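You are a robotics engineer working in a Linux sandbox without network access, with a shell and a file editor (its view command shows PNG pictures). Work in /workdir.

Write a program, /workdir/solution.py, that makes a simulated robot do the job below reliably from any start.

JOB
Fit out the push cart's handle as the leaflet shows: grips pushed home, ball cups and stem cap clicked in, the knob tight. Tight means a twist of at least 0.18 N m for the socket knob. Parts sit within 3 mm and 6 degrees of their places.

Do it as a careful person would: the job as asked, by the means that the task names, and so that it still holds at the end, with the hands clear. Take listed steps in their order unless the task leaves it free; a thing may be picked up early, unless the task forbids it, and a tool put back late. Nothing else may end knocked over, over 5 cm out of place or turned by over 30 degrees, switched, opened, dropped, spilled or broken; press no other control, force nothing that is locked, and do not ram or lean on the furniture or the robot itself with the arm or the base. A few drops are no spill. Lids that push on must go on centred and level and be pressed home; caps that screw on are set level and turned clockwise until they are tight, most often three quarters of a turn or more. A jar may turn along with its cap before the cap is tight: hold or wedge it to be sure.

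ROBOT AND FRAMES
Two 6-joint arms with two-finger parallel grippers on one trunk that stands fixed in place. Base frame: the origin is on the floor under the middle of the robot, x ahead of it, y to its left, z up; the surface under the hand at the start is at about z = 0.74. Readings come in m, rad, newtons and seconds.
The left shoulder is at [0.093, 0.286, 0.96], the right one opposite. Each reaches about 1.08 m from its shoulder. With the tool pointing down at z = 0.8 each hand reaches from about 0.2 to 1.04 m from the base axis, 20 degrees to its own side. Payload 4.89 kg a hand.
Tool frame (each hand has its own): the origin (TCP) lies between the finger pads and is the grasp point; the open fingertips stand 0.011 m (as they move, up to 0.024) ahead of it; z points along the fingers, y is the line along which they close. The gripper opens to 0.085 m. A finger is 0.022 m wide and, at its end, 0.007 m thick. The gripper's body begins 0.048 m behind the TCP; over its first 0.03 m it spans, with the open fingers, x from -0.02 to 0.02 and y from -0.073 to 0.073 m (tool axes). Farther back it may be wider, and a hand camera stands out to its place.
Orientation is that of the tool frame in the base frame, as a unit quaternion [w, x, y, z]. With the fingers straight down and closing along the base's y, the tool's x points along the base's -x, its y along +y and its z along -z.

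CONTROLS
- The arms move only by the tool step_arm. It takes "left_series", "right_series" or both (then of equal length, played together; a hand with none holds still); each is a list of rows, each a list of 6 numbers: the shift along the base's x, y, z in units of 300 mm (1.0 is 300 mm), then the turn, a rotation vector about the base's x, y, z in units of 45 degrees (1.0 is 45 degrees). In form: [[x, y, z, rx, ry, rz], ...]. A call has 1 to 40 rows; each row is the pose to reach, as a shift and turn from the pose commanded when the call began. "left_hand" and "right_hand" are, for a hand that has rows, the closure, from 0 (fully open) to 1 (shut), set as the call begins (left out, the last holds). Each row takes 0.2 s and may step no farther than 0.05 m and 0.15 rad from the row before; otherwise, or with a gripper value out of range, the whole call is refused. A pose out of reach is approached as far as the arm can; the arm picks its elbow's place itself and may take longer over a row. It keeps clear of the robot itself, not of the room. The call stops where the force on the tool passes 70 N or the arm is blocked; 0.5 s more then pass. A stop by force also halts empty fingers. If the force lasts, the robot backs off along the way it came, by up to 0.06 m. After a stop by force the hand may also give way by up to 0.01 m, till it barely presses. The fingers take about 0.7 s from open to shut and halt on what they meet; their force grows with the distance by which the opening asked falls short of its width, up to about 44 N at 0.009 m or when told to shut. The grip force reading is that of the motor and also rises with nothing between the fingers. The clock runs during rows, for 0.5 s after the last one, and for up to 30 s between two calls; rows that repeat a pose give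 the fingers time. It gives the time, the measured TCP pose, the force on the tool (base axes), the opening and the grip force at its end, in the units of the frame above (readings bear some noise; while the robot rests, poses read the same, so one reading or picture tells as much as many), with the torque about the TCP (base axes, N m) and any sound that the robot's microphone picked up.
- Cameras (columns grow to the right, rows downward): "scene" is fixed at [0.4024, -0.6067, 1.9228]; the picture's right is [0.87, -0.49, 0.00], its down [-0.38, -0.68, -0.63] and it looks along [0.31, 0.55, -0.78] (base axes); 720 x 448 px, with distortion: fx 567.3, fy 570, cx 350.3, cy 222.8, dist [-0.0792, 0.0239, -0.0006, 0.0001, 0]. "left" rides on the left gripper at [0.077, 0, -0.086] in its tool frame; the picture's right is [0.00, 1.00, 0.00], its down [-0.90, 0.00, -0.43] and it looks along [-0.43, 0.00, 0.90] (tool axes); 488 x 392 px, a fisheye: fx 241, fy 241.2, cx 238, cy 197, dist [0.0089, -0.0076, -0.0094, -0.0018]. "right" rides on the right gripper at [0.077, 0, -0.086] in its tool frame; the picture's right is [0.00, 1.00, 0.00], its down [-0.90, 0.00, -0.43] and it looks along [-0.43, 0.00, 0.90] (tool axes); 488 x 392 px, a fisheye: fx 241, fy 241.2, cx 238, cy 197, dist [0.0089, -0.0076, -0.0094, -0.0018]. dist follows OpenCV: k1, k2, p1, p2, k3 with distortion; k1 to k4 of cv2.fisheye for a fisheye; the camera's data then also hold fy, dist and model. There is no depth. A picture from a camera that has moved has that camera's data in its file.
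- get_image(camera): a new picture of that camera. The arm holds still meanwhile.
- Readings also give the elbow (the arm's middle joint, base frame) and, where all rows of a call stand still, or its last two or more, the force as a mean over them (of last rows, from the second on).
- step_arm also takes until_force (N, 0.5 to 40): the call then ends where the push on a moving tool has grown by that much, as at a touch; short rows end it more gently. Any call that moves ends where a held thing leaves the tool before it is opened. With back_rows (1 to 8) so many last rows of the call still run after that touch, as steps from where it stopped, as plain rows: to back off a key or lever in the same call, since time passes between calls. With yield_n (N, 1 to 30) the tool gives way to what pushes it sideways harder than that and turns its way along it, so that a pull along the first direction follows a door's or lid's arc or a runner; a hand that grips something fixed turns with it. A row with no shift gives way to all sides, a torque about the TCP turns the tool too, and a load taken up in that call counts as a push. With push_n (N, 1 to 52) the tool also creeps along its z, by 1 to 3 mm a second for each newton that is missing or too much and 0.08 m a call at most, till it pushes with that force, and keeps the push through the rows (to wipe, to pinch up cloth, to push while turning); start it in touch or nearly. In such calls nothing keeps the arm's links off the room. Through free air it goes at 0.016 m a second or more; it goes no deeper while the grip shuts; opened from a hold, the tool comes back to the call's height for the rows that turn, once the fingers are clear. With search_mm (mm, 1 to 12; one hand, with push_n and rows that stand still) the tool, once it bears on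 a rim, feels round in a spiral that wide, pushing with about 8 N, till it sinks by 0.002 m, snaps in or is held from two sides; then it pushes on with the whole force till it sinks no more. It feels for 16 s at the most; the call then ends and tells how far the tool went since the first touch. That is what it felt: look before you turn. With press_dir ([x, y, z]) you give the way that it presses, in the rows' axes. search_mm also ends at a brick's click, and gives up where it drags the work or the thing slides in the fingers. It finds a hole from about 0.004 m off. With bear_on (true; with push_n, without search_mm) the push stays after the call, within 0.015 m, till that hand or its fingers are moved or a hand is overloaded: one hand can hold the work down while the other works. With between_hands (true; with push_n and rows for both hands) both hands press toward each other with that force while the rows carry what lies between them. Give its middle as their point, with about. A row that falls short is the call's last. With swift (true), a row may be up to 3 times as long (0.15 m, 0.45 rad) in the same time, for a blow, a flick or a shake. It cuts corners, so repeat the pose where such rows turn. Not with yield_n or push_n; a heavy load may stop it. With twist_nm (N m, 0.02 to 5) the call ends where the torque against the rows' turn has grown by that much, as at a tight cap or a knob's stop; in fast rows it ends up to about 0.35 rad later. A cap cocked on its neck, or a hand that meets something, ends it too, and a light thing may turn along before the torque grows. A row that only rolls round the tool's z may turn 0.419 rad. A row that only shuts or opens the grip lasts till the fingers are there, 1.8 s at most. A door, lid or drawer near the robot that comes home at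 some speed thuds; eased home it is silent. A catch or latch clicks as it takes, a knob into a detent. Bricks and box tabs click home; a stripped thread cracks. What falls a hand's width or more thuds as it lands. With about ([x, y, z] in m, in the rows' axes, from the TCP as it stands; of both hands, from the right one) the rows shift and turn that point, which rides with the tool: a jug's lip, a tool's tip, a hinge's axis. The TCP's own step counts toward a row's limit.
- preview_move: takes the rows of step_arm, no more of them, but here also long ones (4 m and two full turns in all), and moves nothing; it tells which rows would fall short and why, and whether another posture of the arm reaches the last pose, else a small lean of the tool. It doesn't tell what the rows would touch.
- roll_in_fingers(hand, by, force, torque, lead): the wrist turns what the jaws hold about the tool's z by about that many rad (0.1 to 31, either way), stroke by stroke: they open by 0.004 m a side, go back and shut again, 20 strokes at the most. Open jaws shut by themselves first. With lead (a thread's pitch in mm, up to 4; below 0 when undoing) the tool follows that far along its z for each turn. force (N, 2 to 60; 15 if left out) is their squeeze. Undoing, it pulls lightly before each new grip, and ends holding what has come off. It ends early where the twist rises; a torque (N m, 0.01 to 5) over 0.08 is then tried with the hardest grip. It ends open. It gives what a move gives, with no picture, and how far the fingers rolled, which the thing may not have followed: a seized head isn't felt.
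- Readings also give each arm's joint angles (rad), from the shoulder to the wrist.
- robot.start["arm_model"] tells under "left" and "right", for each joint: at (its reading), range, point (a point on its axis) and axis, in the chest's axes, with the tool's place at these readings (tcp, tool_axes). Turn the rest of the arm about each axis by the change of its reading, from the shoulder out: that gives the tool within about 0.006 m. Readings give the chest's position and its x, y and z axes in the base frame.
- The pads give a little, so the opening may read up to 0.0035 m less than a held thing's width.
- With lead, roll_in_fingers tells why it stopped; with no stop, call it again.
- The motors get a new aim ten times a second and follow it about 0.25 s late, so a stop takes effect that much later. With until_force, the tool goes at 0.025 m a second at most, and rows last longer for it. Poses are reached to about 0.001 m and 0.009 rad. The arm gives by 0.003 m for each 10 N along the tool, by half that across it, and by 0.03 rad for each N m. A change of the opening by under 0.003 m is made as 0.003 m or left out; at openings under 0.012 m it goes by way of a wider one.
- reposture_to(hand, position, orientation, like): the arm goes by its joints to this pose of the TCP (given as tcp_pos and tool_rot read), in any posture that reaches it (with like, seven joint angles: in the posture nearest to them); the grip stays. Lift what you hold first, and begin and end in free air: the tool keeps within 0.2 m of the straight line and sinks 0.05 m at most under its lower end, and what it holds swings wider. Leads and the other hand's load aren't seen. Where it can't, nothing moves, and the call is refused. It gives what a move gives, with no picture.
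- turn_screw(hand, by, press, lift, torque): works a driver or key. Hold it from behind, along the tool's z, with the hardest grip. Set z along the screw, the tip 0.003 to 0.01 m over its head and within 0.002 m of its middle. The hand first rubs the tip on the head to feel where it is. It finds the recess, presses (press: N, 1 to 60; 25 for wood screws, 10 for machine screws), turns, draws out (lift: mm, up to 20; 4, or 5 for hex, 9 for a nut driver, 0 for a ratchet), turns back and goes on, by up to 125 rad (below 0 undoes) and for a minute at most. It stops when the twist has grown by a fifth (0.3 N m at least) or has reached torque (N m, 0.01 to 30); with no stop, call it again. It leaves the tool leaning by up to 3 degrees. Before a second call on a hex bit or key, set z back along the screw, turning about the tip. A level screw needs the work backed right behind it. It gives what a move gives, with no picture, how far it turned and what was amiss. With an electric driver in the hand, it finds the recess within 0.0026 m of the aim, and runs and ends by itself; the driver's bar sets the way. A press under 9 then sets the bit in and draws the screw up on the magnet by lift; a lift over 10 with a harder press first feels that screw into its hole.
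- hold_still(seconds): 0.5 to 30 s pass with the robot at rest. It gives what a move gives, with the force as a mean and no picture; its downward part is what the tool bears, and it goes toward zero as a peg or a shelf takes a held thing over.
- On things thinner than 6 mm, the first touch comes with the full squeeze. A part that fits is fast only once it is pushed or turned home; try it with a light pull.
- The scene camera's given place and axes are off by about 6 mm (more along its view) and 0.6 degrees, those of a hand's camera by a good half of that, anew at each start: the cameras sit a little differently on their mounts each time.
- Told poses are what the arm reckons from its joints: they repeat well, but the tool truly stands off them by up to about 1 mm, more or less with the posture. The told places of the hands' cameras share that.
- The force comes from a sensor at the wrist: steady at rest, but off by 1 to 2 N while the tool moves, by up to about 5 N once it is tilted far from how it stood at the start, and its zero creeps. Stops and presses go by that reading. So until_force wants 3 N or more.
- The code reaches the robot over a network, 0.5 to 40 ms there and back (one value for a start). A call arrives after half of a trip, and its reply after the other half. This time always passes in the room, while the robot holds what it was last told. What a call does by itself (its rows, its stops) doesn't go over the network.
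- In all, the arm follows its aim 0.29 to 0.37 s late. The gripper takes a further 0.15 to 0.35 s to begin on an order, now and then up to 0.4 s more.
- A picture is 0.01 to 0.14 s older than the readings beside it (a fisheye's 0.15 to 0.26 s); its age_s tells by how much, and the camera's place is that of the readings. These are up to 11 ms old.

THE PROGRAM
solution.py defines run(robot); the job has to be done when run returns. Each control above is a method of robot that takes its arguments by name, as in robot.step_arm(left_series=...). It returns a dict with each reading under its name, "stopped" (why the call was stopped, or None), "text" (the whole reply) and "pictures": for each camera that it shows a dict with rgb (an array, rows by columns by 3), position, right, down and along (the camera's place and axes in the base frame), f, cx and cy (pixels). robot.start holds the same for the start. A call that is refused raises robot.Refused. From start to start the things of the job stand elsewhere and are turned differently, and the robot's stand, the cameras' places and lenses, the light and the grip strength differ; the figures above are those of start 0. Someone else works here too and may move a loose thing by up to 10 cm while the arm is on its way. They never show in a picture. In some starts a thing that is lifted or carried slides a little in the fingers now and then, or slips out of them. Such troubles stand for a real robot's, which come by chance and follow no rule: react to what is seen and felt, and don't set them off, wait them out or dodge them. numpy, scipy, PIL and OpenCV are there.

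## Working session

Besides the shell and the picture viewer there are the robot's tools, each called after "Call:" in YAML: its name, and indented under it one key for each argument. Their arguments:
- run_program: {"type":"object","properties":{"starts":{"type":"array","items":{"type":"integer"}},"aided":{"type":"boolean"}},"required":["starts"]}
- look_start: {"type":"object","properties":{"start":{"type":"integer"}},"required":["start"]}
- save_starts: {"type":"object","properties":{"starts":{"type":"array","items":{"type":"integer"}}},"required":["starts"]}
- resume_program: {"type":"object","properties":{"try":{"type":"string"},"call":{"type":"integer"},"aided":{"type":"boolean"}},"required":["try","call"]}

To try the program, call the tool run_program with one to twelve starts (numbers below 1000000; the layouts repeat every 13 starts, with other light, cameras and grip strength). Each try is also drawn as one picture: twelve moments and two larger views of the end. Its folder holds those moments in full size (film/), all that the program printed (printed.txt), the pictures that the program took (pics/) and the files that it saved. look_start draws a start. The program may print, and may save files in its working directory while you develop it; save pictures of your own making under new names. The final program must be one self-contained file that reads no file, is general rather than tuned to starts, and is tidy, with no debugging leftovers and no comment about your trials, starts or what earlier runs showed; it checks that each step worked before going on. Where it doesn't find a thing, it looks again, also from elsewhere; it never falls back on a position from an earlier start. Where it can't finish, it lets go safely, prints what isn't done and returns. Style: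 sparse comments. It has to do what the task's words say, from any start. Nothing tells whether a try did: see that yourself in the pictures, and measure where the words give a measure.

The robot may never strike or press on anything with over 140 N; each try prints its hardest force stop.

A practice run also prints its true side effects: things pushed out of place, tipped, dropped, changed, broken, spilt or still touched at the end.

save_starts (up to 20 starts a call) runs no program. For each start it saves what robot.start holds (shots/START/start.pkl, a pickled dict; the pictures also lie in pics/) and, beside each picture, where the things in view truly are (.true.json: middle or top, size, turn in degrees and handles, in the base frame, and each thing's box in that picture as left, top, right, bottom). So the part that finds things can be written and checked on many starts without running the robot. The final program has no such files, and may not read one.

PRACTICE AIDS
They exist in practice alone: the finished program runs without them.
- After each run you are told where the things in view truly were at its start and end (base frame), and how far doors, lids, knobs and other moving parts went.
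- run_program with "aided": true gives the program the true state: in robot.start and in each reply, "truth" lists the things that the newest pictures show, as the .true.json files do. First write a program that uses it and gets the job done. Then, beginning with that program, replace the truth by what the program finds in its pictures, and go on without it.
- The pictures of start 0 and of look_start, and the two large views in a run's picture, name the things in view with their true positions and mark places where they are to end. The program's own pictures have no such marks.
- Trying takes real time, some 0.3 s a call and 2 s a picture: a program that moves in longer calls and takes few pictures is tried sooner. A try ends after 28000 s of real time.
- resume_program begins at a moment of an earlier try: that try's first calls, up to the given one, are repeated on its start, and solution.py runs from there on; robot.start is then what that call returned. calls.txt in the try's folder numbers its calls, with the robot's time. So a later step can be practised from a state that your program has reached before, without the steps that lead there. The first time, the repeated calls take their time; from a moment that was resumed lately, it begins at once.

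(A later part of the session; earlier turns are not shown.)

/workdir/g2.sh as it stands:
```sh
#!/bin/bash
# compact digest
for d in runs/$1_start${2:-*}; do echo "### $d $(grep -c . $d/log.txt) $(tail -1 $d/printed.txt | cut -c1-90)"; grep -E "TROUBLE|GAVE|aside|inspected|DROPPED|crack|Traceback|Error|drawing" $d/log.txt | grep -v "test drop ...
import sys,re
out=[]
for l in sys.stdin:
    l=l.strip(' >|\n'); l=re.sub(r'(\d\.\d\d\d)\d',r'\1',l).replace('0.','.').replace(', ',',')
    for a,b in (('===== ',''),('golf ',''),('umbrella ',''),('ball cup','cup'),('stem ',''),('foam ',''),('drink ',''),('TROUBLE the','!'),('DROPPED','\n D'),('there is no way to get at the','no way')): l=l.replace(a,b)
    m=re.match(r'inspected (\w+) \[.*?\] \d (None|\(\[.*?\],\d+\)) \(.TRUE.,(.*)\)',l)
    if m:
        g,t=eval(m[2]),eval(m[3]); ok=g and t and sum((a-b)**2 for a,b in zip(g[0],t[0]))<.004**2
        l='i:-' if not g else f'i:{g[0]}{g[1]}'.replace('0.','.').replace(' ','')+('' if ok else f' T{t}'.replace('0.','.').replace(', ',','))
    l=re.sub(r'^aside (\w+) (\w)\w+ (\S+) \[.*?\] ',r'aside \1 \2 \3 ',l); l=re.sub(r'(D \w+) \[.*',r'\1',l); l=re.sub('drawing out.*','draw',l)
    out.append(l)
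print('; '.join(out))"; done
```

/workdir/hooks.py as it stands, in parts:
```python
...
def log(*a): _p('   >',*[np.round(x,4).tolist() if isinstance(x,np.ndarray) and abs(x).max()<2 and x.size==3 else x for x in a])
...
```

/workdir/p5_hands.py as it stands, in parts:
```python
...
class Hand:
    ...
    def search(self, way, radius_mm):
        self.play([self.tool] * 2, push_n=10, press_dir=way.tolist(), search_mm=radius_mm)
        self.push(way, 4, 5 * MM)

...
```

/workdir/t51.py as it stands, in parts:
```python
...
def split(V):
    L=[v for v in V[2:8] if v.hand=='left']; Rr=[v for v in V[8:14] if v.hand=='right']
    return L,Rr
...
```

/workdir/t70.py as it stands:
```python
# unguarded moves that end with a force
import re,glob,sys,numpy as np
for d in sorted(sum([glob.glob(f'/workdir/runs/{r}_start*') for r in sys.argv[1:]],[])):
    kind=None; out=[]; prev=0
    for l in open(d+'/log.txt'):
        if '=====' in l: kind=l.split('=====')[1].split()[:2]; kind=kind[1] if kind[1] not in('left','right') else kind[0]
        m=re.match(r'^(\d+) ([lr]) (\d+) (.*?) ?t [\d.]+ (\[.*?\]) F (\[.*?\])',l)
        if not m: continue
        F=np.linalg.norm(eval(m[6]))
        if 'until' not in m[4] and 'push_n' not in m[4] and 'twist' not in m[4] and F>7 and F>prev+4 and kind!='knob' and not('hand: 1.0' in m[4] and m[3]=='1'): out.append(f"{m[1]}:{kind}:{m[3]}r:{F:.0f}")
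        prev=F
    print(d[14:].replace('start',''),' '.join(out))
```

Call:
run_program:
  starts: [59,60,61,62,63,64,65,66,67,68,69,70]
  aided: true

```text
start 59: the program ran to its end; ended at 1082 s after 517 calls; force stops 0; side effects: none; picture: runs/023_start59/film.png
truly, at the start (base frame, m): foam grip middle [0.64, 0.141, 0.756], turned -83.0 degrees; foam grip middle [0.695, -0.06, 0.756], turned -81.0 degrees; golf ball middle [0.932, 0.476, 0.77], turned -98.0 degrees; golf ball middle [0.923, 0.419, 0.77], turned -98.0 degrees; golf ball middle [0.914, 0.362, 0.77], turned -98.0 degrees; golf tee middle [0.932, -0.126, 0.772], turned -92.0 degrees; golf tee middle [0.931, -0.162, 0.772], turned -92.0 degrees; golf tee middle [0.929, -0.198, 0.772], turned -92.0 degrees; score pencil middle [0.927, -0.233, 0.789], turned -92.0 degrees; club brush middle [0.932, -0.084, 0.793], turned -92.0 degrees; console lid middle [0.76, 0.489, 0.752], turned -84.0 degrees; drink holder middle [0.765, 0.34, 0.768], turned -84.0 degrees; umbrella socket middle [0.852, -0.15, 0.758], turned -93.0 degrees; umbrella tube middle [0.756, -0.159, 0.795], turned -87.0 degrees; stem cap middle [0.657, 0.267, 0.747], turned -75.0 degrees; ball cup middle [0.835, 0.502, 0.751], turned -98.0 degrees
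truly, at the end (base frame, m): foam grip middle [0.753, 0.196, 0.791], turned 90.0 degrees; foam grip middle [0.753, -0.016, 0.791], turned -90.0 degrees; golf ball middle [0.809, 0.09, 0.817], turned -143.0 degrees; golf ball middle [0.809, 0.03, 0.817], turned 171.0 degrees; golf ball middle [0.809, 0.15, 0.817], turned -144.0 degrees; golf tee middle [0.869, 0.078, 0.795], turned -107.0 degrees; golf tee middle [0.87, 0.05, 0.795], turned -80.0 degrees; golf tee middle [0.869, 0.021, 0.795], turned 28.0 degrees; score pencil middle [0.869, -0.006, 0.812], turned -78.0 degrees; club brush middle [0.805, -0.007, 0.816], turned -32.0 degrees; console lid middle [0.865, 0.144, 0.795], turned 90.0 degrees; drink holder middle [0.855, 0.251, 0.77], turned -90.0 degrees; umbrella socket middle [0.855, -0.071, 0.808], turned -90.0 degrees; umbrella tube middle [0.856, -0.094, 0.857], turned -88.0 degrees; stem cap middle [0.755, 0.09, 0.817], turned -90.0 degrees; ball cup middle [0.809, 0.03, 0.791], turned -128.0 degrees
The handle is fitted out.

start 60: the program ran to its end; ended at 994 s after 504 calls; force stops 0; side effects: none; picture: runs/023_start60/film.png
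truly, at the start (base frame, m): foam grip middle [0.797, 0.275, 0.756], turned -74.0 degrees; foam grip middle [0.681, 0.034, 0.756], turned -69.0 degrees; golf ball middle [0.911, 0.48, 0.77], turned -87.0 degrees; golf ball middle [0.914, 0.422, 0.77], turned -87.0 degrees; golf ball middle [0.918, 0.364, 0.77], turned -87.0 degrees; golf tee middle [0.923, -0.163, 0.772], turned -82.0 degrees; golf tee middle [0.928, -0.198, 0.772], turned -82.0 degrees; golf tee middle [0.933, -0.234, 0.772], turned -82.0 degrees; score pencil middle [0.937, -0.269, 0.789], turned -82.0 degrees; club brush middle [0.915, -0.12, 0.793], turned -82.0 degrees; console lid middle [0.781, 0.416, 0.752], turned -92.0 degrees; drink holder middle [0.673, 0.413, 0.768], turned -97.0 degrees; umbrella socket middle [0.821, -0.228, 0.758], turned -66.0 degrees; umbrella tube middle [0.695, -0.244, 0.795], turned -75.0 degrees; stem cap middle [0.689, 0.193, 0.747], turned -64.0 degrees; ball cup middle [0.807, 0.507, 0.751], turned -98.0 degrees
truly, at the end (base frame, m): foam grip middle [0.753, 0.196, 0.791], turned -90.0 degrees; foam grip middle [0.753, -0.016, 0.791], turned 90.0 degrees; golf ball middle [0.809, 0.09, 0.817], turned -147.0 degrees; golf ball middle [0.809, 0.03, 0.817], turned -177.0 degrees; golf ball middle [0.809, 0.15, 0.817], turned -132.0 degrees; golf tee middle [0.869, 0.079, 0.795], turned -112.0 degrees; golf tee middle [0.87, 0.051, 0.795], turned 113.0 degrees; golf tee middle [0.869, 0.022, 0.795], turned 23.0 degrees; score pencil middle [0.868, -0.006, 0.812], turned -66.0 degrees; club brush middle [0.805, -0.006, 0.816], turned -6.0 degrees; console lid middle [0.866, 0.145, 0.795], turned 90.0 degrees; drink holder middle [0.855, 0.251, 0.77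], turned -90.0 degrees; umbrella socket middle [0.855, -0.071, 0.808], turned -90.0 degrees; umbrella tube middle [0.855, -0.094, 0.857], turned -60.0 degrees; stem cap middle [0.755, 0.09, 0.817], turned -61.0 degrees; ball cup middle [0.809, 0.03, 0.791], turned -126.0 degrees
The handle is fitted out.

start 61: the program ran to its end; ended at 966 s after 474 calls; force stops 0; side effects: none; picture: runs/023_start61/film.png
truly, at the start (base frame, m): foam grip middle [0.688, 0.171, 0.756], turned -97.0 degrees; foam grip middle [0.68, 0.021, 0.756], turned -64.0 degrees; golf ball middle [1.004, 0.427, 0.77], turned -127.0 degrees; golf ball middle [0.969, 0.38, 0.77], turned -127.0 degrees; golf ball middle [0.934, 0.334, 0.77], turned -127.0 degrees; golf tee middle [0.921, -0.202, 0.772], turned -87.0 degrees; golf tee middle [0.922, -0.238, 0.772], turned -87.0 degrees; golf tee middle [0.924, -0.274, 0.772], turned -87.0 degrees; score pencil middle [0.925, -0.309, 0.789], turned -87.0 degrees; club brush middle [0.917, -0.159, 0.793], turned -87.0 degrees; console lid middle [0.777, 0.407, 0.752], turned -100.0 degrees; drink holder middle [0.685, 0.402, 0.768], turned -90.0 degrees; umbrella socket middle [0.772, -0.133, 0.758], turned -73.0 degrees; umbrella tube middle [0.758, -0.295, 0.795], turned -112.0 degrees; stem cap middle [0.686, 0.304, 0.747], turned -60.0 degrees; ball cup middle [0.844, 0.507, 0.751], turned -83.0 degrees
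truly, at the end (base frame, m): foam grip middle [0.753, -0.016, 0.791], turned -90.0 degrees; foam grip middle [0.753, 0.196, 0.791], turned -90.0 degrees; golf ball middle [0.809, 0.09, 0.817], turned -157.0 degrees; golf ball middle [0.809, 0.03, 0.817], turned 172.0 degrees; golf ball middle [0.809, 0.15, 0.817], turned -173.0 degrees; golf tee middle [0.87, 0.078, 0.795], turned -102.0 degrees; golf tee middle [0.869, 0.051, 0.795], turned 15.0 degrees; golf tee middle [0.869, 0.021, 0.795], turned 17.0 degrees; score pencil middle [0.869, -0.006, 0.812], turned -71.0 degrees; club brush middle [0.805, -0.006, 0.816], turned -27.0 degrees; console lid middle [0.866, 0.145, 0.795], turned 90.0 degrees; drink holder middle [0.855, 0.251, 0.771], turned -90.0 degrees; umbrella socket middle [0.855, -0.07, 0.808], turned -90.0 degrees; umbrella tube middle [0.855, -0.093, 0.857], turned -97.0 degrees; stem cap middle [0.755, 0.09, 0.817], turned -120.0 degrees; ball cup middle [0.809, 0.03, 0.791], turned -150.0 degrees
The handle is fitted out.

start 62: the program ran to its end; ended at 1064 s after 500 calls; force stops 0; side effects: none; picture: runs/023_start62/film.png
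truly, at the start (base frame, m): foam grip middle [0.694, 0.141, 0.756], turned -95.0 degrees; foam grip middle [0.674, -0.051, 0.756], turned -84.0 degrees; golf ball middle [1.001, 0.413, 0.77], turned -86.0 degrees; golf ball middle [1.006, 0.355, 0.77], turned -86.0 degrees; golf ball middle [1.01, 0.297, 0.77], turned -86.0 degrees; golf tee middle [0.945, -0.194, 0.772], turned -85.0 degrees; golf tee middle [0.948, -0.23, 0.772], turned -85.0 degrees; golf tee middle [0.952, -0.266, 0.772], turned -85.0 degrees; score pencil middle [0.954, -0.301, 0.789], turned -84.0 degrees; club brush middle [0.94, -0.152, 0.793], turned -84.0 degrees; console lid middle [0.729, 0.459, 0.752], turned -121.0 degrees; drink holder middle [0.738, 0.32, 0.768], turned -88.0 degrees; umbrella socket middle [0.846, -0.273, 0.758], turned -63.0 degrees; umbrella tube middle [0.758, -0.144, 0.795], turned -57.0 degrees; stem cap middle [0.655, 0.323, 0.747], turned -86.0 degrees; ball cup middle [0.928, 0.469, 0.751], turned -129.0 degrees
truly, at the end (base frame, m): foam grip middle [0.753, -0.016, 0.791], turned -90.0 degrees; foam grip middle [0.753, 0.196, 0.791], turned 90.0 degrees; golf ball middle [0.809, 0.09, 0.817], turned -56.0 degrees; golf ball middle [0.809, 0.03, 0.817], turned -86.0 degrees; golf ball middle [0.809, 0.15, 0.817], turned -130.0 degrees; golf tee middle [0.87, 0.078, 0.795], turned -99.0 degrees; golf tee middle [0.869, 0.049, 0.795], turned -70.0 degrees; golf tee middle [0.869, 0.021, 0.795], turned 6.0 degrees; score pencil middle [0.869, -0.006, 0.812], turned -69.0 degrees; club brush middle [0.805, -0.006, 0.816], turned -15.0 degrees; console lid middle [0.866, 0.145, 0.795], turned 90.0 degrees; drink holder middle [0.855, 0.251, 0.77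], turned -90.0 degrees; umbrella socket middle [0.855, -0.071, 0.808], turned -90.0 degrees; umbrella tube middle [0.855, -0.094, 0.857], turned -60.0 degrees; stem cap middle [0.755, 0.09, 0.817], turned -99.0 degrees; ball cup middle [0.809, 0.03, 0.791], turned -158.0 degrees
The handle is fitted out.

start 63: the program ran to its end; ended at 1024 s after 498 calls; force stops 0; side effects: none; picture: runs/023_start63/film.png
truly, at the start (base frame, m): foam grip middle [0.676, 0.186, 0.756], turned -99.0 degrees; foam grip middle [0.667, -0.012, 0.756], turned -81.0 degrees; golf ball middle [0.948, 0.471, 0.77], turned -85.0 degrees; golf ball middle [0.953, 0.413, 0.77], turned -85.0 degrees; golf ball middle [0.958, 0.355, 0.77], turned -85.0 degrees; golf tee middle [0.943, -0.164, 0.772], turned -100.0 degrees; golf tee middle [0.937, -0.2, 0.772], turned -100.0 degrees; golf tee middle [0.931, -0.235, 0.772], turned -100.0 degrees; score pencil middle [0.924, -0.27, 0.789], turned -100.0 degrees; club brush middle [0.949, -0.122, 0.793], turned -100.0 degrees; console lid middle [0.737, 0.337, 0.752], turned -87.0 degrees; drink holder middle [0.673, 0.458, 0.768], turned -71.0 degrees; umbrella socket middle [0.8, -0.227, 0.758], turned -109.0 degrees; umbrella tube middle [0.721, -0.156, 0.795], turned -91.0 degrees; stem cap middle [0.676, 0.311, 0.747], turned -91.0 degrees; ball cup middle [0.85, 0.524, 0.751], turned -110.0 degrees
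truly, at the end (base frame, m): foam grip middle [0.753, 0.196, 0.791], turned 90.0 degrees; foam grip middle [0.753, -0.016, 0.791], turned 90.0 degrees; golf ball middle [0.809, 0.09, 0.817], turned -145.0 degrees; golf ball middle [0.809, 0.03, 0.817], turned 170.0 degrees; golf ball middle [0.809, 0.15, 0.817], turned -131.0 degrees; golf tee middle [0.869, 0.078, 0.795], turned -99.0 degrees; golf tee middle [0.869, 0.049, 0.795], turned -71.0 degrees; golf tee middle [0.869, 0.021, 0.795], turned 20.0 degrees; score pencil middle [0.869, -0.006, 0.812], turned -86.0 degrees; club brush middle [0.805, -0.006, 0.816], turned -24.0 degrees; console lid middle [0.867, 0.145, 0.795], turned 90.0 degrees; drink holder middle [0.855, 0.251, 0.771], turned -90.0 degrees; umbrella socket middle [0.855, -0.071, 0.808], turned -90.0 degrees; umbrella tube middle [0.856, -0.094, 0.857], turned -90.0 degrees; stem cap middle [0.755, 0.09, 0.817], turned -106.0 degrees; ball cup middle [0.809, 0.03, 0.791], turned -140.0 degrees
The handle is fitted out.

start 64: the program ran to its end; ended at 1011 s after 496 calls; force stops 0; side effects: none; picture: runs/023_start64/film.png
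truly, at the start (base frame, m): foam grip middle [0.679, 0.166, 0.756], turned -111.0 degrees; foam grip middle [0.705, 0.0, 0.756], turned -80.0 degrees; golf ball middle [0.95, 0.485, 0.77], turned -94.0 degrees; golf ball middle [0.946, 0.427, 0.77], turned -94.0 degrees; golf ball middle [0.942, 0.369, 0.77], turned -94.0 degrees; golf tee middle [0.915, -0.084, 0.772], turned -81.0 degrees; golf tee middle [0.921, -0.119, 0.772], turned -81.0 degrees; golf tee middle [0.926, -0.155, 0.772], turned -81.0 degrees; score pencil middle [0.93, -0.19, 0.789], turned -81.0 degrees; club brush middle [0.907, -0.042, 0.793], turned -81.0 degrees; console lid middle [0.717, 0.46, 0.752], turned -90.0 degrees; drink holder middle [0.749, 0.322, 0.768], turned -86.0 degrees; umbrella socket middle [0.834, -0.244, 0.758], turned -99.0 degrees; umbrella tube middle [0.734, -0.269, 0.795], turned -121.0 degrees; stem cap middle [0.673, 0.325, 0.747], turned -77.0 degrees; ball cup middle [0.8, 0.543, 0.751], turned -57.0 degrees
truly, at the end (base frame, m): foam grip middle [0.753, 0.196, 0.791], turned 90.0 degrees; foam grip middle [0.753, -0.016, 0.791], turned -90.0 degrees; golf ball middle [0.809, 0.09, 0.817], turned -154.0 degrees; golf ball middle [0.809, 0.03, 0.817], turned 176.0 degrees; golf ball middle [0.809, 0.15, 0.817], turned -139.0 degrees; golf tee middle [0.869, 0.078, 0.795], turned -139.0 degrees; golf tee middle [0.869, 0.049, 0.795], turned 23.0 degrees; golf tee middle [0.87, 0.021, 0.795], turned 22.0 degrees; score pencil middle [0.869, -0.006, 0.812], turned -53.0 degrees; club brush middle [0.805, -0.006, 0.816], turned 13.0 degrees; console lid middle [0.866, 0.144, 0.795], turned 90.0 degrees; drink holder middle [0.855, 0.251, 0.77], turned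 -90.0 degrees; umbrella socket middle [0.855, -0.07, 0.808], turned -90.0 degrees; umbrella tube middle [0.855, -0.094, 0.857], turned -106.0 degrees; stem cap middle [0.755, 0.09, 0.817], turned -90.0 degrees; ball cup middle [0.809, 0.03, 0.791], turned -89.0 degrees
The handle is fitted out.

start 65: the program ran to its end; ended at 964 s after 477 calls; force stops 0; side effects: none; picture: runs/023_start65/film.png
truly, at the start (base frame, m): foam grip middle [0.72, 0.267, 0.756], turned -89.0 degrees; foam grip middle [0.665, 0.103, 0.756], turned -57.0 degrees; golf ball middle [0.942, 0.435, 0.77], turned -86.0 degrees; golf ball middle [0.946, 0.377, 0.77], turned -86.0 degrees; golf ball middle [0.95, 0.319, 0.77], turned -86.0 degrees; golf tee middle [0.938, -0.14, 0.772], turned -65.0 degrees; golf tee middle [0.954, -0.172, 0.772], turned -65.0 degrees; golf tee middle [0.969, -0.205, 0.772], turned -65.0 degrees; score pencil middle [0.982, -0.237, 0.789], turned -65.0 degrees; club brush middle [0.919, -0.102, 0.793], turned -65.0 degrees; console lid middle [0.772, 0.462, 0.752], turned -93.0 degrees; drink holder middle [0.67, 0.393, 0.768], turned -78.0 degrees; umbrella socket middle [0.838, -0.156, 0.758], turned -116.0 degrees; umbrella tube middle [0.746, -0.277, 0.795], turned -98.0 degrees; stem cap middle [0.658, 0.238, 0.747], turned -56.0 degrees; ball cup middle [0.908, 0.513, 0.751], turned -106.0 degrees
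truly, at the end (base frame, m): foam grip middle [0.753, 0.196, 0.791], turned -90.0 degrees; foam grip middle [0.753, -0.016, 0.791], turned 90.0 degrees; golf ball middle [0.809, 0.09, 0.817], turned -131.0 degrees; golf ball middle [0.809, 0.03, 0.817], turned -87.0 degrees; golf ball middle [0.809, 0.15, 0.817], turned -130.0 degrees; golf tee middle [0.87, 0.078, 0.795], turned -110.0 degrees; golf tee middle [0.869, 0.048, 0.795], turned 23.0 degrees; golf tee middle [0.869, 0.021, 0.795], turned 24.0 degrees; score pencil middle [0.869, -0.006, 0.812], turned -50.0 degrees; club brush middle [0.805, -0.007, 0.816], turned 16.0 degrees; console lid middle [0.866, 0.144, 0.795], turned 91.0 degrees; drink holder middle [0.855, 0.251, 0.77], turned -90.0 degrees; umbrella socket middle [0.855, -0.07, 0.808], turned -90.0 degrees; umbrella tube middle [0.854, -0.094, 0.857], turned -83.0 degrees; stem cap middle [0.755, 0.09, 0.817], turned -53.0 degrees; ball cup middle [0.809, 0.03, 0.791], turned -136.0 degrees
The handle is fitted out.

start 66: the program ran to its end; ended at 913 s after 480 calls; force stops 0; side effects: none; picture: runs/023_start66/film.png
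truly, at the start (base frame, m): foam grip middle [0.685, 0.16, 0.756], turned -99.0 degrees; foam grip middle [0.664, -0.038, 0.756], turned -60.0 degrees; golf ball middle [0.92, 0.521, 0.77], turned -89.0 degrees; golf ball middle [0.921, 0.463, 0.77], turned -89.0 degrees; golf ball middle [0.922, 0.405, 0.77], turned -89.0 degrees; golf tee middle [0.984, -0.223, 0.772], turned -114.0 degrees; golf tee middle [0.969, -0.256, 0.772], turned -114.0 degrees; golf tee middle [0.954, -0.289, 0.772], turned -114.0 degrees; score pencil middle [0.939, -0.321, 0.789], turned -114.0 degrees; club brush middle [1.0, -0.184, 0.793], turned -114.0 degrees; console lid middle [0.772, 0.395, 0.752], turned -89.0 degrees; drink holder middle [0.657, 0.427, 0.768], turned -89.0 degrees; umbrella socket middle [0.86, -0.166, 0.758], turned -111.0 degrees; umbrella tube middle [0.774, -0.138, 0.795], turned -87.0 degrees; stem cap middle [0.657, 0.261, 0.747], turned -83.0 degrees; ball cup middle [0.77, 0.492, 0.751], turned -54.0 degrees
truly, at the end (base frame, m): foam grip middle [0.753, 0.196, 0.791], turned 90.0 degrees; foam grip middle [0.753, -0.016, 0.791], turned 90.0 degrees; golf ball middle [0.809, 0.09, 0.817], turned -149.0 degrees; golf ball middle [0.809, 0.03, 0.817], turned -179.0 degrees; golf ball middle [0.809, 0.15, 0.817], turned -147.0 degrees; golf tee middle [0.868, 0.077, 0.795], turned -115.0 degrees; golf tee middle [0.869, 0.049, 0.795], turned -70.0 degrees; golf tee middle [0.869, 0.023, 0.795], turned 21.0 degrees; score pencil middle [0.869, -0.006, 0.812], turned -99.0 degrees; club brush middle [0.804, -0.007, 0.816], turned -54.0 degrees; console lid middle [0.866, 0.144, 0.795], turned 90.0 degrees; drink holder middle [0.855, 0.251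, 0.77], turned -90.0 degrees; umbrella socket middle [0.855, -0.071, 0.808], turned -90.0 degrees; umbrella tube middle [0.856, -0.094, 0.857], turned -87.0 degrees; stem cap middle [0.755, 0.09, 0.817], turned -95.0 degrees; ball cup middle [0.809, 0.03, 0.791], turned -85.0 degrees
The handle is fitted out.

start 67: the program ran to its end; ended at 1038 s after 520 calls; force stops 0; side effects: none; picture: runs/023_start67/film.png
truly, at the start (base frame, m): foam grip middle [0.659, 0.149, 0.756], turned -90.0 degrees; foam grip middle [0.701, -0.045, 0.756], turned -68.0 degrees; golf ball middle [1.005, 0.506, 0.77], turned -124.0 degrees; golf ball middle [0.972, 0.459, 0.77], turned -124.0 degrees; golf ball middle [0.939, 0.411, 0.77], turned -124.0 degrees; golf tee middle [0.913, -0.153, 0.772], turned -87.0 degrees; golf tee middle [0.915, -0.189, 0.772], turned -87.0 degrees; golf tee middle [0.916, -0.225, 0.772], turned -87.0 degrees; score pencil middle [0.917, -0.261, 0.789], turned -87.0 degrees; club brush middle [0.909, -0.111, 0.793], turned -87.0 degrees; console lid middle [0.709, 0.476, 0.752], turned -74.0 degrees; drink holder middle [0.756, 0.323, 0.768], turned -65.0 degrees; umbrella socket middle [0.824, -0.211, 0.758], turned -75.0 degrees; umbrella tube middle [0.734, -0.228, 0.795], turned -70.0 degrees; stem cap middle [0.718, 0.22, 0.747], turned -65.0 degrees; ball cup middle [0.803, 0.51, 0.751], turned -120.0 degrees
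truly, at the end (base frame, m): foam grip middle [0.753, 0.197, 0.791], turned 90.0 degrees; foam grip middle [0.753, -0.016, 0.791], turned 90.0 degrees; golf ball middle [0.809, 0.09, 0.817], turned -153.0 degrees; golf ball middle [0.809, 0.03, 0.817], turned 175.0 degrees; golf ball middle [0.809, 0.15, 0.817], turned 175.0 degrees; golf tee middle [0.869, 0.078, 0.795], turned -73.0 degrees; golf tee middle [0.868, 0.049, 0.795], turned 17.0 degrees; golf tee middle [0.869, 0.021, 0.795], turned 9.0 degrees; score pencil middle [0.869, -0.006, 0.812], turned -57.0 degrees; club brush middle [0.805, -0.007, 0.816], turned -12.0 degrees; console lid middle [0.866, 0.145, 0.795], turned 91.0 degrees; drink holder middle [0.855, 0.251, 0.77], turned -90.0 degrees; umbrella socket middle [0.855, -0.07, 0.808], turned -90.0 degrees; umbrella tube middle [0.855, -0.094, 0.857], turned -54.0 degrees; stem cap middle [0.755, 0.09, 0.817], turned -82.0 degrees; ball cup middle [0.809, 0.03, 0.791], turned -150.0 degrees
The handle is fitted out.

start 68: the program ran to its end; ended at 1010 s after 498 calls; force stops 0; side effects: none; picture: runs/023_start68/film.png
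truly, at the start (base frame, m): foam grip middle [0.669, 0.115, 0.756], turned -87.0 degrees; foam grip middle [0.646, -0.015, 0.756], turned -102.0 degrees; golf ball middle [0.99, 0.457, 0.77], turned -63.0 degrees; golf ball middle [1.016, 0.405, 0.77], turned -63.0 degrees; golf ball middle [1.043, 0.354, 0.77], turned -63.0 degrees; golf tee middle [0.919, -0.135, 0.772], turned -96.0 degrees; golf tee middle [0.916, -0.17, 0.772], turned -96.0 degrees; golf tee middle [0.912, -0.206, 0.772], turned -96.0 degrees; score pencil middle [0.907, -0.241, 0.789], turned -96.0 degrees; club brush middle [0.922, -0.092, 0.793], turned -96.0 degrees; console lid middle [0.778, 0.43, 0.752], turned -89.0 degrees; drink holder middle [0.671, 0.421, 0.768], turned -105.0 degrees; umbrella socket middle [0.75, -0.198, 0.758], turned -109.0 degrees; umbrella tube middle [0.637, -0.245, 0.795], turned -93.0 degrees; stem cap middle [0.667, 0.202, 0.747], turned -99.0 degrees; ball cup middle [0.854, 0.522, 0.751], turned -105.0 degrees
truly, at the end (base frame, m): foam grip middle [0.753, 0.196, 0.791], turned 90.0 degrees; foam grip middle [0.753, -0.016, 0.791], turned -90.0 degrees; golf ball middle [0.809, 0.09, 0.817], turned -47.0 degrees; golf ball middle [0.809, 0.03, 0.817], turned -77.0 degrees; golf ball middle [0.809, 0.15, 0.817], turned -107.0 degrees; golf tee middle [0.869, 0.078, 0.795], turned -111.0 degrees; golf tee middle [0.87, 0.05, 0.795], turned -66.0 degrees; golf tee middle [0.869, 0.023, 0.795], turned 24.0 degrees; score pencil middle [0.869, -0.006, 0.812], turned -83.0 degrees; club brush middle [0.805, -0.007, 0.816], turned -35.0 degrees; console lid middle [0.866, 0.144, 0.795], turned 90.0 degrees; drink holder middle [0.855, 0.251, 0.77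], turned -90.0 degrees; umbrella socket middle [0.855, -0.071, 0.808], turned -89.0 degrees; umbrella tube middle [0.855, -0.094, 0.857], turned -78.0 degrees; stem cap middle [0.755, 0.09, 0.817], turned -91.0 degrees; ball cup middle [0.809, 0.03, 0.791], turned -150.0 degrees
The handle is fitted out.

start 69: the program ran to its end; ended at 959 s after 481 calls; force stops 0; side effects: none; picture: runs/023_start69/film.png
truly, at the start (base frame, m): foam grip middle [0.69, 0.152, 0.756], turned -102.0 degrees; foam grip middle [0.678, 0.016, 0.756], turned -70.0 degrees; golf ball middle [0.964, 0.406, 0.77], turned -93.0 degrees; golf ball middle [0.961, 0.348, 0.77], turned -93.0 degrees; golf ball middle [0.957, 0.29, 0.77], turned -93.0 degrees; golf tee middle [0.93, -0.172, 0.772], turned -104.0 degrees; golf tee middle [0.921, -0.207, 0.772], turned -104.0 degrees; golf tee middle [0.913, -0.242, 0.772], turned -104.0 degrees; score pencil middle [0.903, -0.276, 0.789], turned -104.0 degrees; club brush middle [0.938, -0.13, 0.793], turned -104.0 degrees; console lid middle [0.775, 0.419, 0.752], turned -92.0 degrees; drink holder middle [0.68, 0.426, 0.768], turned -92.0 degrees; umbrella socket middle [0.805, -0.16, 0.758], turned -80.0 degrees; umbrella tube middle [0.75, -0.261, 0.795], turned -61.0 degrees; stem cap middle [0.735, 0.309, 0.747], turned -73.0 degrees; ball cup middle [0.759, 0.532, 0.751], turned -92.0 degrees
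truly, at the end (base frame, m): foam grip middle [0.753, -0.016, 0.791], turned -90.0 degrees; foam grip middle [0.753, 0.196, 0.791], turned -90.0 degrees; golf ball middle [0.809, 0.09, 0.817], turned -153.0 degrees; golf ball middle [0.809, 0.03, 0.817], turned 176.0 degrees; golf ball middle [0.809, 0.15, 0.817], turned -138.0 degrees; golf tee middle [0.868, 0.078, 0.795], turned -103.0 degrees; golf tee middle [0.869, 0.049, 0.795], turned -79.0 degrees; golf tee middle [0.869, 0.021, 0.795], turned -86.0 degrees; score pencil middle [0.869, -0.006, 0.812], turned -99.0 degrees; club brush middle [0.805, -0.006, 0.816], turned -28.0 degrees; console lid middle [0.866, 0.145, 0.795], turned 90.0 degrees; drink holder middle [0.855, 0.251, 0.77], turned -90.0 degrees; umbrella socket middle [0.855, -0.07, 0.808], turned -90.0 degrees; umbrella tube middle [0.855, -0.094, 0.857], turned -45.0 degrees; stem cap middle [0.755, 0.09, 0.817], turned -104.0 degrees; ball cup middle [0.809, 0.03, 0.791], turned -122.0 degrees
The handle is fitted out.

start 70: the program ran to its end; ended at 906 s after 464 calls; force stops 0; side effects: none; picture: runs/023_start70/film.png
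truly, at the start (base frame, m): foam grip middle [0.79, 0.268, 0.756], turned -81.0 degrees; foam grip middle [0.663, 0.036, 0.756], turned -119.0 degrees; golf ball middle [0.915, 0.417, 0.77], turned -90.0 degrees; golf ball middle [0.915, 0.359, 0.77], turned -90.0 degrees; golf ball middle [0.915, 0.301, 0.77], turned -90.0 degrees; golf tee middle [0.988, -0.104, 0.772], turned -118.0 degrees; golf tee middle [0.971, -0.136, 0.772], turned -118.0 degrees; golf tee middle [0.954, -0.167, 0.772], turned -118.0 degrees; score pencil middle [0.936, -0.198, 0.789], turned -118.0 degrees; club brush middle [1.007, -0.066, 0.793], turned -118.0 degrees; console lid middle [0.773, 0.442, 0.752], turned -99.0 degrees; drink holder middle [0.677, 0.441, 0.768], turned -104.0 degrees; umbrella socket middle [0.848, -0.191, 0.758], turned -73.0 degrees; umbrella tube middle [0.7, -0.279, 0.795], turned -84.0 degrees; stem cap middle [0.705, 0.303, 0.747], turned -123.0 degrees; ball cup middle [0.87, 0.492, 0.751], turned -61.0 degrees
truly, at the end (base frame, m): foam grip middle [0.753, 0.196, 0.791], turned -90.0 degrees; foam grip middle [0.753, -0.016, 0.791], turned -90.0 degrees; golf ball middle [0.809, 0.09, 0.817], turned -134.0 degrees; golf ball middle [0.809, 0.03, 0.817], turned 180.0 degrees; golf ball middle [0.809, 0.15, 0.817], turned -135.0 degrees; golf tee middle [0.87, 0.078, 0.795], turned -120.0 degrees; golf tee middle [0.869, 0.049, 0.795], turned -77.0 degrees; golf tee middle [0.869, 0.021, 0.795], turned -86.0 degrees; score pencil middle [0.869, -0.006, 0.812], turned -96.0 degrees; club brush middle [0.805, -0.006, 0.816], turned -71.0 degrees; console lid middle [0.866, 0.145, 0.795], turned 90.0 degrees; drink holder middle [0.855, 0.251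, 0.77], turned -90.0 degrees; umbrella socket middle [0.855, -0.07, 0.808], turned -89.0 degrees; umbrella tube middle [0.855, -0.094, 0.857], turned -69.0 degrees; stem cap middle [0.755, 0.09, 0.817], turned -139.0 degrees; ball cup middle [0.809, 0.03, 0.791], turned -90.0 degrees
The handle is fitted out.
```

```bash
cd /workdir && mkdir -p old/v023 && cp p?_*.py old/v023/ && ./g2.sh 023; python3 t70.py 023; cat > g3.py <<'E'
# insertions that needed more than one attempt; tight twist; final tilts
import re,glob,sys
for d in sorted(sum([glob.glob(f'/workdir/runs/{r}_start*') for r in sys.argv[1:]],[])):
    out=[]; cur=None; tw=[]; tilts=[]
    for l in open(d+'/log.txt'):
        if '=====' in l:
            w=l.split('=====')[1].split(); cur=[w[1] if w[1] not in('left','right') else w[0],0,'']; out.append(cur)
        if 'FAKE' in l: cur[2]+='*'
        if 'first touch' in l: cur[1]+=1
        if '> foot' in l: cur[2]+='f'
        if '> twist' in l: tw.append(l.split()[2::2])
        m=re.search(r'> TRUE \[.*\] (\S+) (\S+)',l)
        if m and cur[0] not in('ball','grip') and float(m[2])>3: tilts.append(cur[0]+m[2])
    print(d[-2:],' '.join(f'{a}{c}x{b}' for a,b,c in out if b>1 or 'f' in c and '*' not in c),'| twist',tw[-2:],'|',*tilts)
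E
python3 g3.py 023
```

```text
### runs/023_start59 857 The handle is fitted out.
aside holder l 15.0 [0,0] 0; aside tube r 15.0 [0,0] 0; i:[.774,.419,.752]0; ! lid has moved; i:[.869,.022,.797]4; draw
### runs/023_start60 812 The handle is fitted out.
aside knob r .6 [-15,-15] 0; ! part left the fingers; i:[.999,.301,.743]86; i:[.868,.048,.795]4
### runs/023_start61 766 The handle is fitted out.
aside grip r 8.3 [0,0] 0; aside socket r 15.0 [0,0] 0; i:[.809,.089,.818]0
### runs/023_start62 798 The handle is fitted out.
aside holder l 15.0 [0,0] 0; i:[.803,.304,.767]0; ! holder has moved; aside holder l 12.9 [0,0] 0; aside grip r 7.0 [0,0] 0; aside tube r 15.0 [0,0] 0; i:[.809,.09,.818]0
### runs/023_start63 827 The handle is fitted out.
aside tube r 15.0 [0,0] 0; i:[.868,.048,.796]2; i:[.868,.02,.796]3
### runs/023_start64 809 The handle is fitted out.
aside holder l 15.0 [0,0] 0; aside grip l 6.1 [0,0] 0; ! part left the fingers; i:[.914,-.08,.771]13
### runs/023_start65 782 The handle is fitted out.
i:[.632,.183,.747]0; ! cap has moved; i:[.868,.047,.797]5; draw
### runs/023_start66 769 The handle is fitted out.
aside tube r 15.0 [-15,-15] 0
### runs/023_start67 858 The handle is fitted out.
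aside holder l 15.0 [0,0] 0; i:[.807,.088,.817]0
### runs/023_start68 826 The handle is fitted out.
aside knob r 6.9 [0,0] 0; i:[.925,.508,.751]0 T([.809,.03,.791],0); ! cup has moved; i:[.809,.089,.818]0; i:[.871,.051,.796]3; i:[.87,.023,.795]6
### runs/023_start69 804 The handle is fitted out.
aside grip r 7.7 [0,0] 0; i:[.808,.09,.817]0; i:[.867,.049,.796]1; i:[.868,.021,.795]1
### runs/023_start70 764 The handle is fitted out.
i:[.868,.048,.795]2
023_59 
023_60 
023_61 
023_62 
023_63 
023_64 
023_65 
023_66 
023_67 
023_68 
023_69 
023_70 
59 cup*x2 lidx2 holder*x6 | twist [['26', '0.33'], ['26', '0.29']] | tee4
60 grip*x2 capx2 teefx1 brushfx1 knobx2 | twist [['26', '0.33'], ['26', '0.34']] | tee4
61 cup*x2 lid*x2 holderx2 | twist [['26', '0.28'], ['26', '0.33']] | tee4
62 cupx2 brushx2 | twist [['26', '0.29'], ['26', '0.32']] |
63 cupx2 holder*x8 | twist [['26', '0.28'], ['26', '0.34']] | tee4
64 cup*x2 lid*x4 brush*x2 holder*x2 | twist [['26', '0.21'], ['26', '0.4']] | tee4
65 ball*x2 lidx2 brushx2 holderx2 knob*x3 | twist [['26', '0.32'], ['26', '0.36']] | tee6
66 cup*x2 lidx2 pencilx2 holderx2 socketx2 | twist [['26', '0.33'], ['26', '0.28']] | tee5
67 gripx2 capx2 cupx2 lid*x2 pencil*x2 holderx12 knobx2 | twist [['26', '0.33'], ['26', '0.32']] | tee5 tee4
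68 capx2 lidx2 pencil*fx2 socketx2 | twist [['26', '0.33'], ['26', '0.4']] | tee4 tee5
69 cap*x2 cup*x2 tee*fx2 holderx2 | twist [['26', '0.27'], ['26', '0.35']] | tee4
70 capx2 cupx2 lidx2 pencil*fx3 brushx2 holder*x2 | twist [['26', '0.32'], ['26', '0.38']] |
```

```bash
cd /workdir && sed -i "s/if 'first touch' in l/if '> first touch' in l/" g3.py && python3 g3.py 023 021 | cut -d'|' -f1; awk '/===== drink holder/{f=1} /===== umbrella socket/{f=0} f' runs/023_start67/log.txt | cut -c1-175 | grep -v "console" | head -90
```

```text
35 lidx2 teex2 teex2 
36 teex2 
37  
38  
39  
40 teex2 
41 teex2 
42  
43  
44  
45 knobx2 
46  
59 holder*x3 
60 teefx1 brushfx1 
61  
62  
63 holder*x4 
64 lid*x2 
65 knob*x2 
66  
67 holderx6 
68  
69 tee*fx2 
70 pencil*fx2 
   > ===== drink holder left 15.0 0.64 [0, 0]
302 r 16  t 597.8 [0.62, -0.3786, 1.0011] F [1.3, -0.4, -0.2] M [0.05, 0.22, -0.04] w 0.023 0.1
303 l 11 {left_hand: 0.76} t 600.6 [0.8114, 0.3431, 0.8319] F [-1.3, -0.3, 0.2] M [0.04, -0.18, 0.03] w 0.0202 0.0
304 look left
   > sighted drink holder [-0.53  0.12 -0.06  0.    0.    7.04] 0.84
305 l 1  t 601.9 [0.8101, 0.3424, 0.8256] F [0.1, -0.8, 0.2] M [0.12, 0.01, 0.05] w 0.0202 0.0
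306 l 4 {until_force: 6} t 603.8 [0.8113, 0.343, 0.7987] F [-0.6, -0.3, 0.2] M [0.06, -0.08, 0.05] w 0.0202 0.1
307 l 1 {left_hand: 1.0} t 605.0 [0.8112, 0.3431, 0.7987] F [-0.4, -0.4, -0.3] M [0.06, -0.03, 0.03] w 0.0043 24.0
   > grasp miss [-0.25 -0.49 -0.44 -5.85 -2.39  6.81] 0.0043
308 l 2  t 606.0 [0.8113, 0.3432, 0.8104] F [-0.1, -0.8, -0.8] M [0.11, -0.02, 0.0] w 0.0043 23.7
309 l 16  t 609.9 [0.8259, 0.2414, 0.8335] F [-0.1, -0.2, 0.4] M [0.02, -0.02, 0.02] w 0.0043 24.0
310 look left
   > held [-0.03 -0.68  0.01 -0.96  0.21  0.52] 0.9
   > TRUE slide [-0.  2. -0.] tilt 0 pitch 0
311 l 4 {until_force: 5} t 611.4 [0.8263, 0.2354, 0.8238] F [-0.8, -0.4, -0.2] M [0.07, -0.08, 0.02] w 0.0043 23.7
312 l 1  t 612.3 [0.827, 0.2366, 0.8239] F [-0.3, -0.3, 0.6] M [0.04, -0.02, 0.03] w 0.0043 23.5
313 l 1  t 613.1 [0.8265, 0.2358, 0.8234] F [0.3, -0.3, 0.0] M [0.03, 0.05, 0.03] w 0.0043 24.0
314 l 8 {until_force: 4} t 614.1 [0.8269, 0.2357, 0.8223] F [-0.5, 0.1, -0.1] M [-0.02, -0.07, 0.03] w 0.0043 23.9
   | stopped in row 2 (left hand): touch
   > first touch True 22.89 [ -0.42   0.37 -22.94   0.03  -1.64   4.36]
315 l 2 {push_n: 10, search_mm: 4} t 618.4 [0.8249, 0.2377, 0.8126] F [-0.7, -0.5, 1.3] M [0.09, -0.05, 0.02] w 0.0043 24.0
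   | the left tool went since the first touch: [-0.0022, 0.0021, -0.0086]
   | stopped in row 2 (left hand): it sank and bears again, or is held from two sides
316 l 5 {until_force: 4} t 619.4 [0.8249, 0.2377, 0.8126] F [-0.4, -1.1, 1.2] M [0.18, -0.09, 0.05] w 0.0043 24.2
   | stopped in row 3 (left hand): touch
   > searched 16.36 [  1.58  -1.63 -13.24  26.43 120.76  -1.01]
317 l 3  t 620.7 [0.8246, 0.238, 0.8257] F [-0.1, -0.3, -0.4] M [0.07, 0.01, 0.02] w 0.0043 23.9
318 l 3  t 621.9 [0.8268, 0.2417, 0.8333] F [-0.7, -0.2, -1.0] M [0.03, -0.08, 0.02] w 0.0043 23.7
319 look left
   > held [ -3.74  -0.02  -1.63  -5.22 -95.54  -0.53] 0.87
   > TRUE slide [-2.  3. -2.] tilt 6 pitch 0
320 l 4 {until_force: 5} t 623.7 [0.8278, 0.2346, 0.8225] F [-0.7, 0.1, 0.4] M [-0.02, -0.09, 0.02] w 0.0043 24.1
321 l 8 {until_force: 4} t 624.7 [0.8281, 0.2345, 0.8213] F [-0.9, 0.1, 0.1] M [0.0, -0.12, 0.02] w 0.0043 24.0
   | stopped in row 3 (left hand): touch
   > first touch True 23.15 [ -0.1    0.03 -23.38   3.93  -5.58  -2.8 ]
322 l 2 {push_n: 10, search_mm: 6} t 630.1 [0.8252, 0.2367, 0.8137] F [-1.4, 1.5, 1.4] M [0.03, -0.03, 0.07] w 0.0047 24.3
   | the left tool went since the first touch: [-0.0033, 0.0019, -0.0073]
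   | stopped in row 2 (left hand): it sank and bears again, or is held from two sides
323 l 5 {until_force: 4} t 631.3 [0.8251, 0.2369, 0.8137] F [-1.2, 0.8, 1.2] M [0.01, -0.1, 0.06] w 0.0043 24.4
   | stopped in row 3 (left hand): touch
   > searched 18.59 [  2.9   -2.37 -15.78  57.54 137.2   -0.3 ]
324 l 3  t 632.5 [0.8257, 0.237, 0.8245] F [-0.5, 0.0, -0.6] M [0.12, -0.06, 0.04] w 0.0043 23.9
325 l 4  t 633.9 [0.8272, 0.2396, 0.8319] F [-0.2, -0.7, 0.0] M [0.08, -0.02, 0.0] w 0.0043 23.7
326 look left
   > held [ -1.57   0.07  -0.57  -4.99 -30.4   -0.76] 0.88
   > TRUE slide [-1.  3. -1.] tilt 2 pitch 6
327 l 4 {until_force: 5} t 635.8 [0.8296, 0.2334, 0.8227] F [-1.0, 0.2, 0.2] M [-0.05, -0.13, 0.02] w 0.0043 24.1
328 l 1  t 636.6 [0.8293, 0.2331, 0.8218] F [-0.7, 1.1, 0.9] M [0.04, -0.08, 0.04] w 0.0043 24.4
329 l 8 {until_force: 4} t 637.6 [0.8295, 0.2332, 0.8214] F [-0.9, 0.8, 1.3] M [-0.04, -0.11, 0.02] w 0.0043 24.6
   | stopped in row 2 (left hand): touch
   > first touch True 23.77 [ -0.32  -0.18 -23.81   1.76   0.11  -1.08]
330 l 2 {push_n: 10, search_mm: 8} t 654.8 [0.8313, 0.2391, 0.8167] F [-2.8, 1.6, 8.5] M [-0.11, -0.3, 0.02] w 0.0047 24.0
   | the left tool went since the first touch: [0.0018, 0.0061, -0.0041]
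331 l 5 {until_force: 4} t 655.9 [0.8318, 0.2393, 0.8168] F [-0.6, -0.2, 1.3] M [-0.01, -0.12, 0.01] w 0.0047 24.2
   | stopped in row 3 (left hand): touch
   > searched 19.3 [ -2.62  -6.28 -19.21  16.33  18.73 -45.69]
332 l 3  t 657.1 [0.8312, 0.2393, 0.8265] F [-0.8, 0.0, -0.6] M [0.01, -0.11, 0.02] w 0.0047 23.9
333 l 3  t 658.3 [0.8284, 0.2399, 0.8322] F [-0.4, -0.2, -0.8] M [0.02, -0.05, 0.0] w 0.0047 24.5
334 look left
   > held [ -4.34   0.03  -1.52  -3.53 -92.47  -1.18] 0.92
   > TRUE slide [-2.  2. -2.] tilt 5 pitch 8
335 l 4 {until_force: 5} t 660.2 [0.8273, 0.2351, 0.8209] F [-0.7, -0.4, -0.3] M [0.04, -0.08, 0.01] w 0.0047 23.7
336 l 1  t 661.1 [0.8277, 0.2361, 0.8218] F [-0.8, -0.7, -0.3] M [0.08, -0.09, 0.0] w 0.0047 23.8
337 l 1  t 661.9 [0.8282, 0.2347, 0.8218] F [-0.3, 0.2, 0.0] M [-0.06, -0.05, 0.01] w 0.0047 24.0
338 l 8 {until_force: 4} t 662.9 [0.8286, 0.2349, 0.8207] F [-0.3, -0.1, 1.0] M [0.0, -0.08, 0.02] w 0.0047 24.7
   | stopped in row 2 (left hand): touch
   > first touch True 23.67 [ -0.73   0.51 -23.73  -1.29  -3.68  -7.37]
339 l 2 {push_n: 10, search_mm: 8} t 680.1 [0.8269, 0.23, 0.8189] F [2.6, 6.0, 7.9] M [0.01, -0.32, 0.23] w 0.005 24.5
   | the left tool went since the first touch: [-0.0021, -0.0047, -0.0015]
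340 l 5 {until_force: 4} t 681.1 [0.827, 0.2305, 0.819] F [-0.2, 2.0, 1.3] M [-0.01, -0.14, 0.08] w 0.0047 23.9
   | stopped in row 2 (left hand): touch
   > searched 22.27 [  0.87   4.91 -22.03   1.6   11.46 -82.  ]
341 l 2  t 682.1 [0.8269, 0.2305, 0.8263] F [-1.1, 2.1, -0.7] M [0.09, -0.1, 0.05] w 0.0047 24.2
342 l 4  t 683.5 [0.8288, 0.2392, 0.8314] F [-0.5, 0.2, -0.4] M [-0.05, -0.07, 0.01] w 0.0047 23.9
343 look left
   > held [-0.36  0.46 -0.11 -0.96 -1.18  2.82] 0.84
   > TRUE slide [-1.  3. -1.] tilt 1 pitch 12
344 l 4 {until_force: 5} t 685.1 [0.8296, 0.2352, 0.8216] F [-0.9, 0.2, 0.6] M [-0.05, -0.13, 0.04] w 0.0047 24.2
345 l 1  t 686.1 [0.8286, 0.2355, 0.8214] F [-0.8, 0.0, 0.3] M [-0.03, -0.1, 0.03] w 0.0047 24.2
346 l 1  t 686.9 [0.8295, 0.2343, 0.8214] F [-0.8, -0.6, 0.4] M [0.07, -0.1, -0.01] w 0.0047 24.6
347 l 8 {until_force: 4} t 688.0 [0.8297, 0.2345, 0.8193] F [-0.7, -0.3, 0.7] M [0.03, -0.12, 0.01] w 0.0047 24.1
   | stopped in row 3 (left hand): touch
   > first touch True 22.24 [ -0.5    0.38 -22.31   0.81  -2.15  -1.68]
348 l 2 {push_n: 10, search_mm: 8} t 705.2 [0.8324, 0.231, 0.8177] F [1.1, 5.7, 6.9] M [0.0, -0.27, 0.19] w 0.005 25.0
   | the left tool went since the first touch: [0.0027, -0.0032, -0.0013]
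349 l 5 {until_force: 4} t 706.3 [0.8325, 0.2315, 0.8181] F [0.1, 3.3, 1.5] M [0.14, -0.22, 0.11] w 0.0047 25.2
   | stopped in row 3 (left hand): touch
   > searched 21.51 [ -3.3    3.38 -21.11  -8.4    7.6  -24.47]
350 l 2  t 707.3 [0.8302, 0.2311, 0.8246] F [-0.5, 5.1, -1.5] M [0.32, -0.09, 0.14] w 0.005 24.0
351 l 4  t 708.7 [0.8283, 0.2376, 0.8322] F [-0.8, -0.4, 0.3] M [0.01, -0.13, 0.01] w 0.0047 24.2
```

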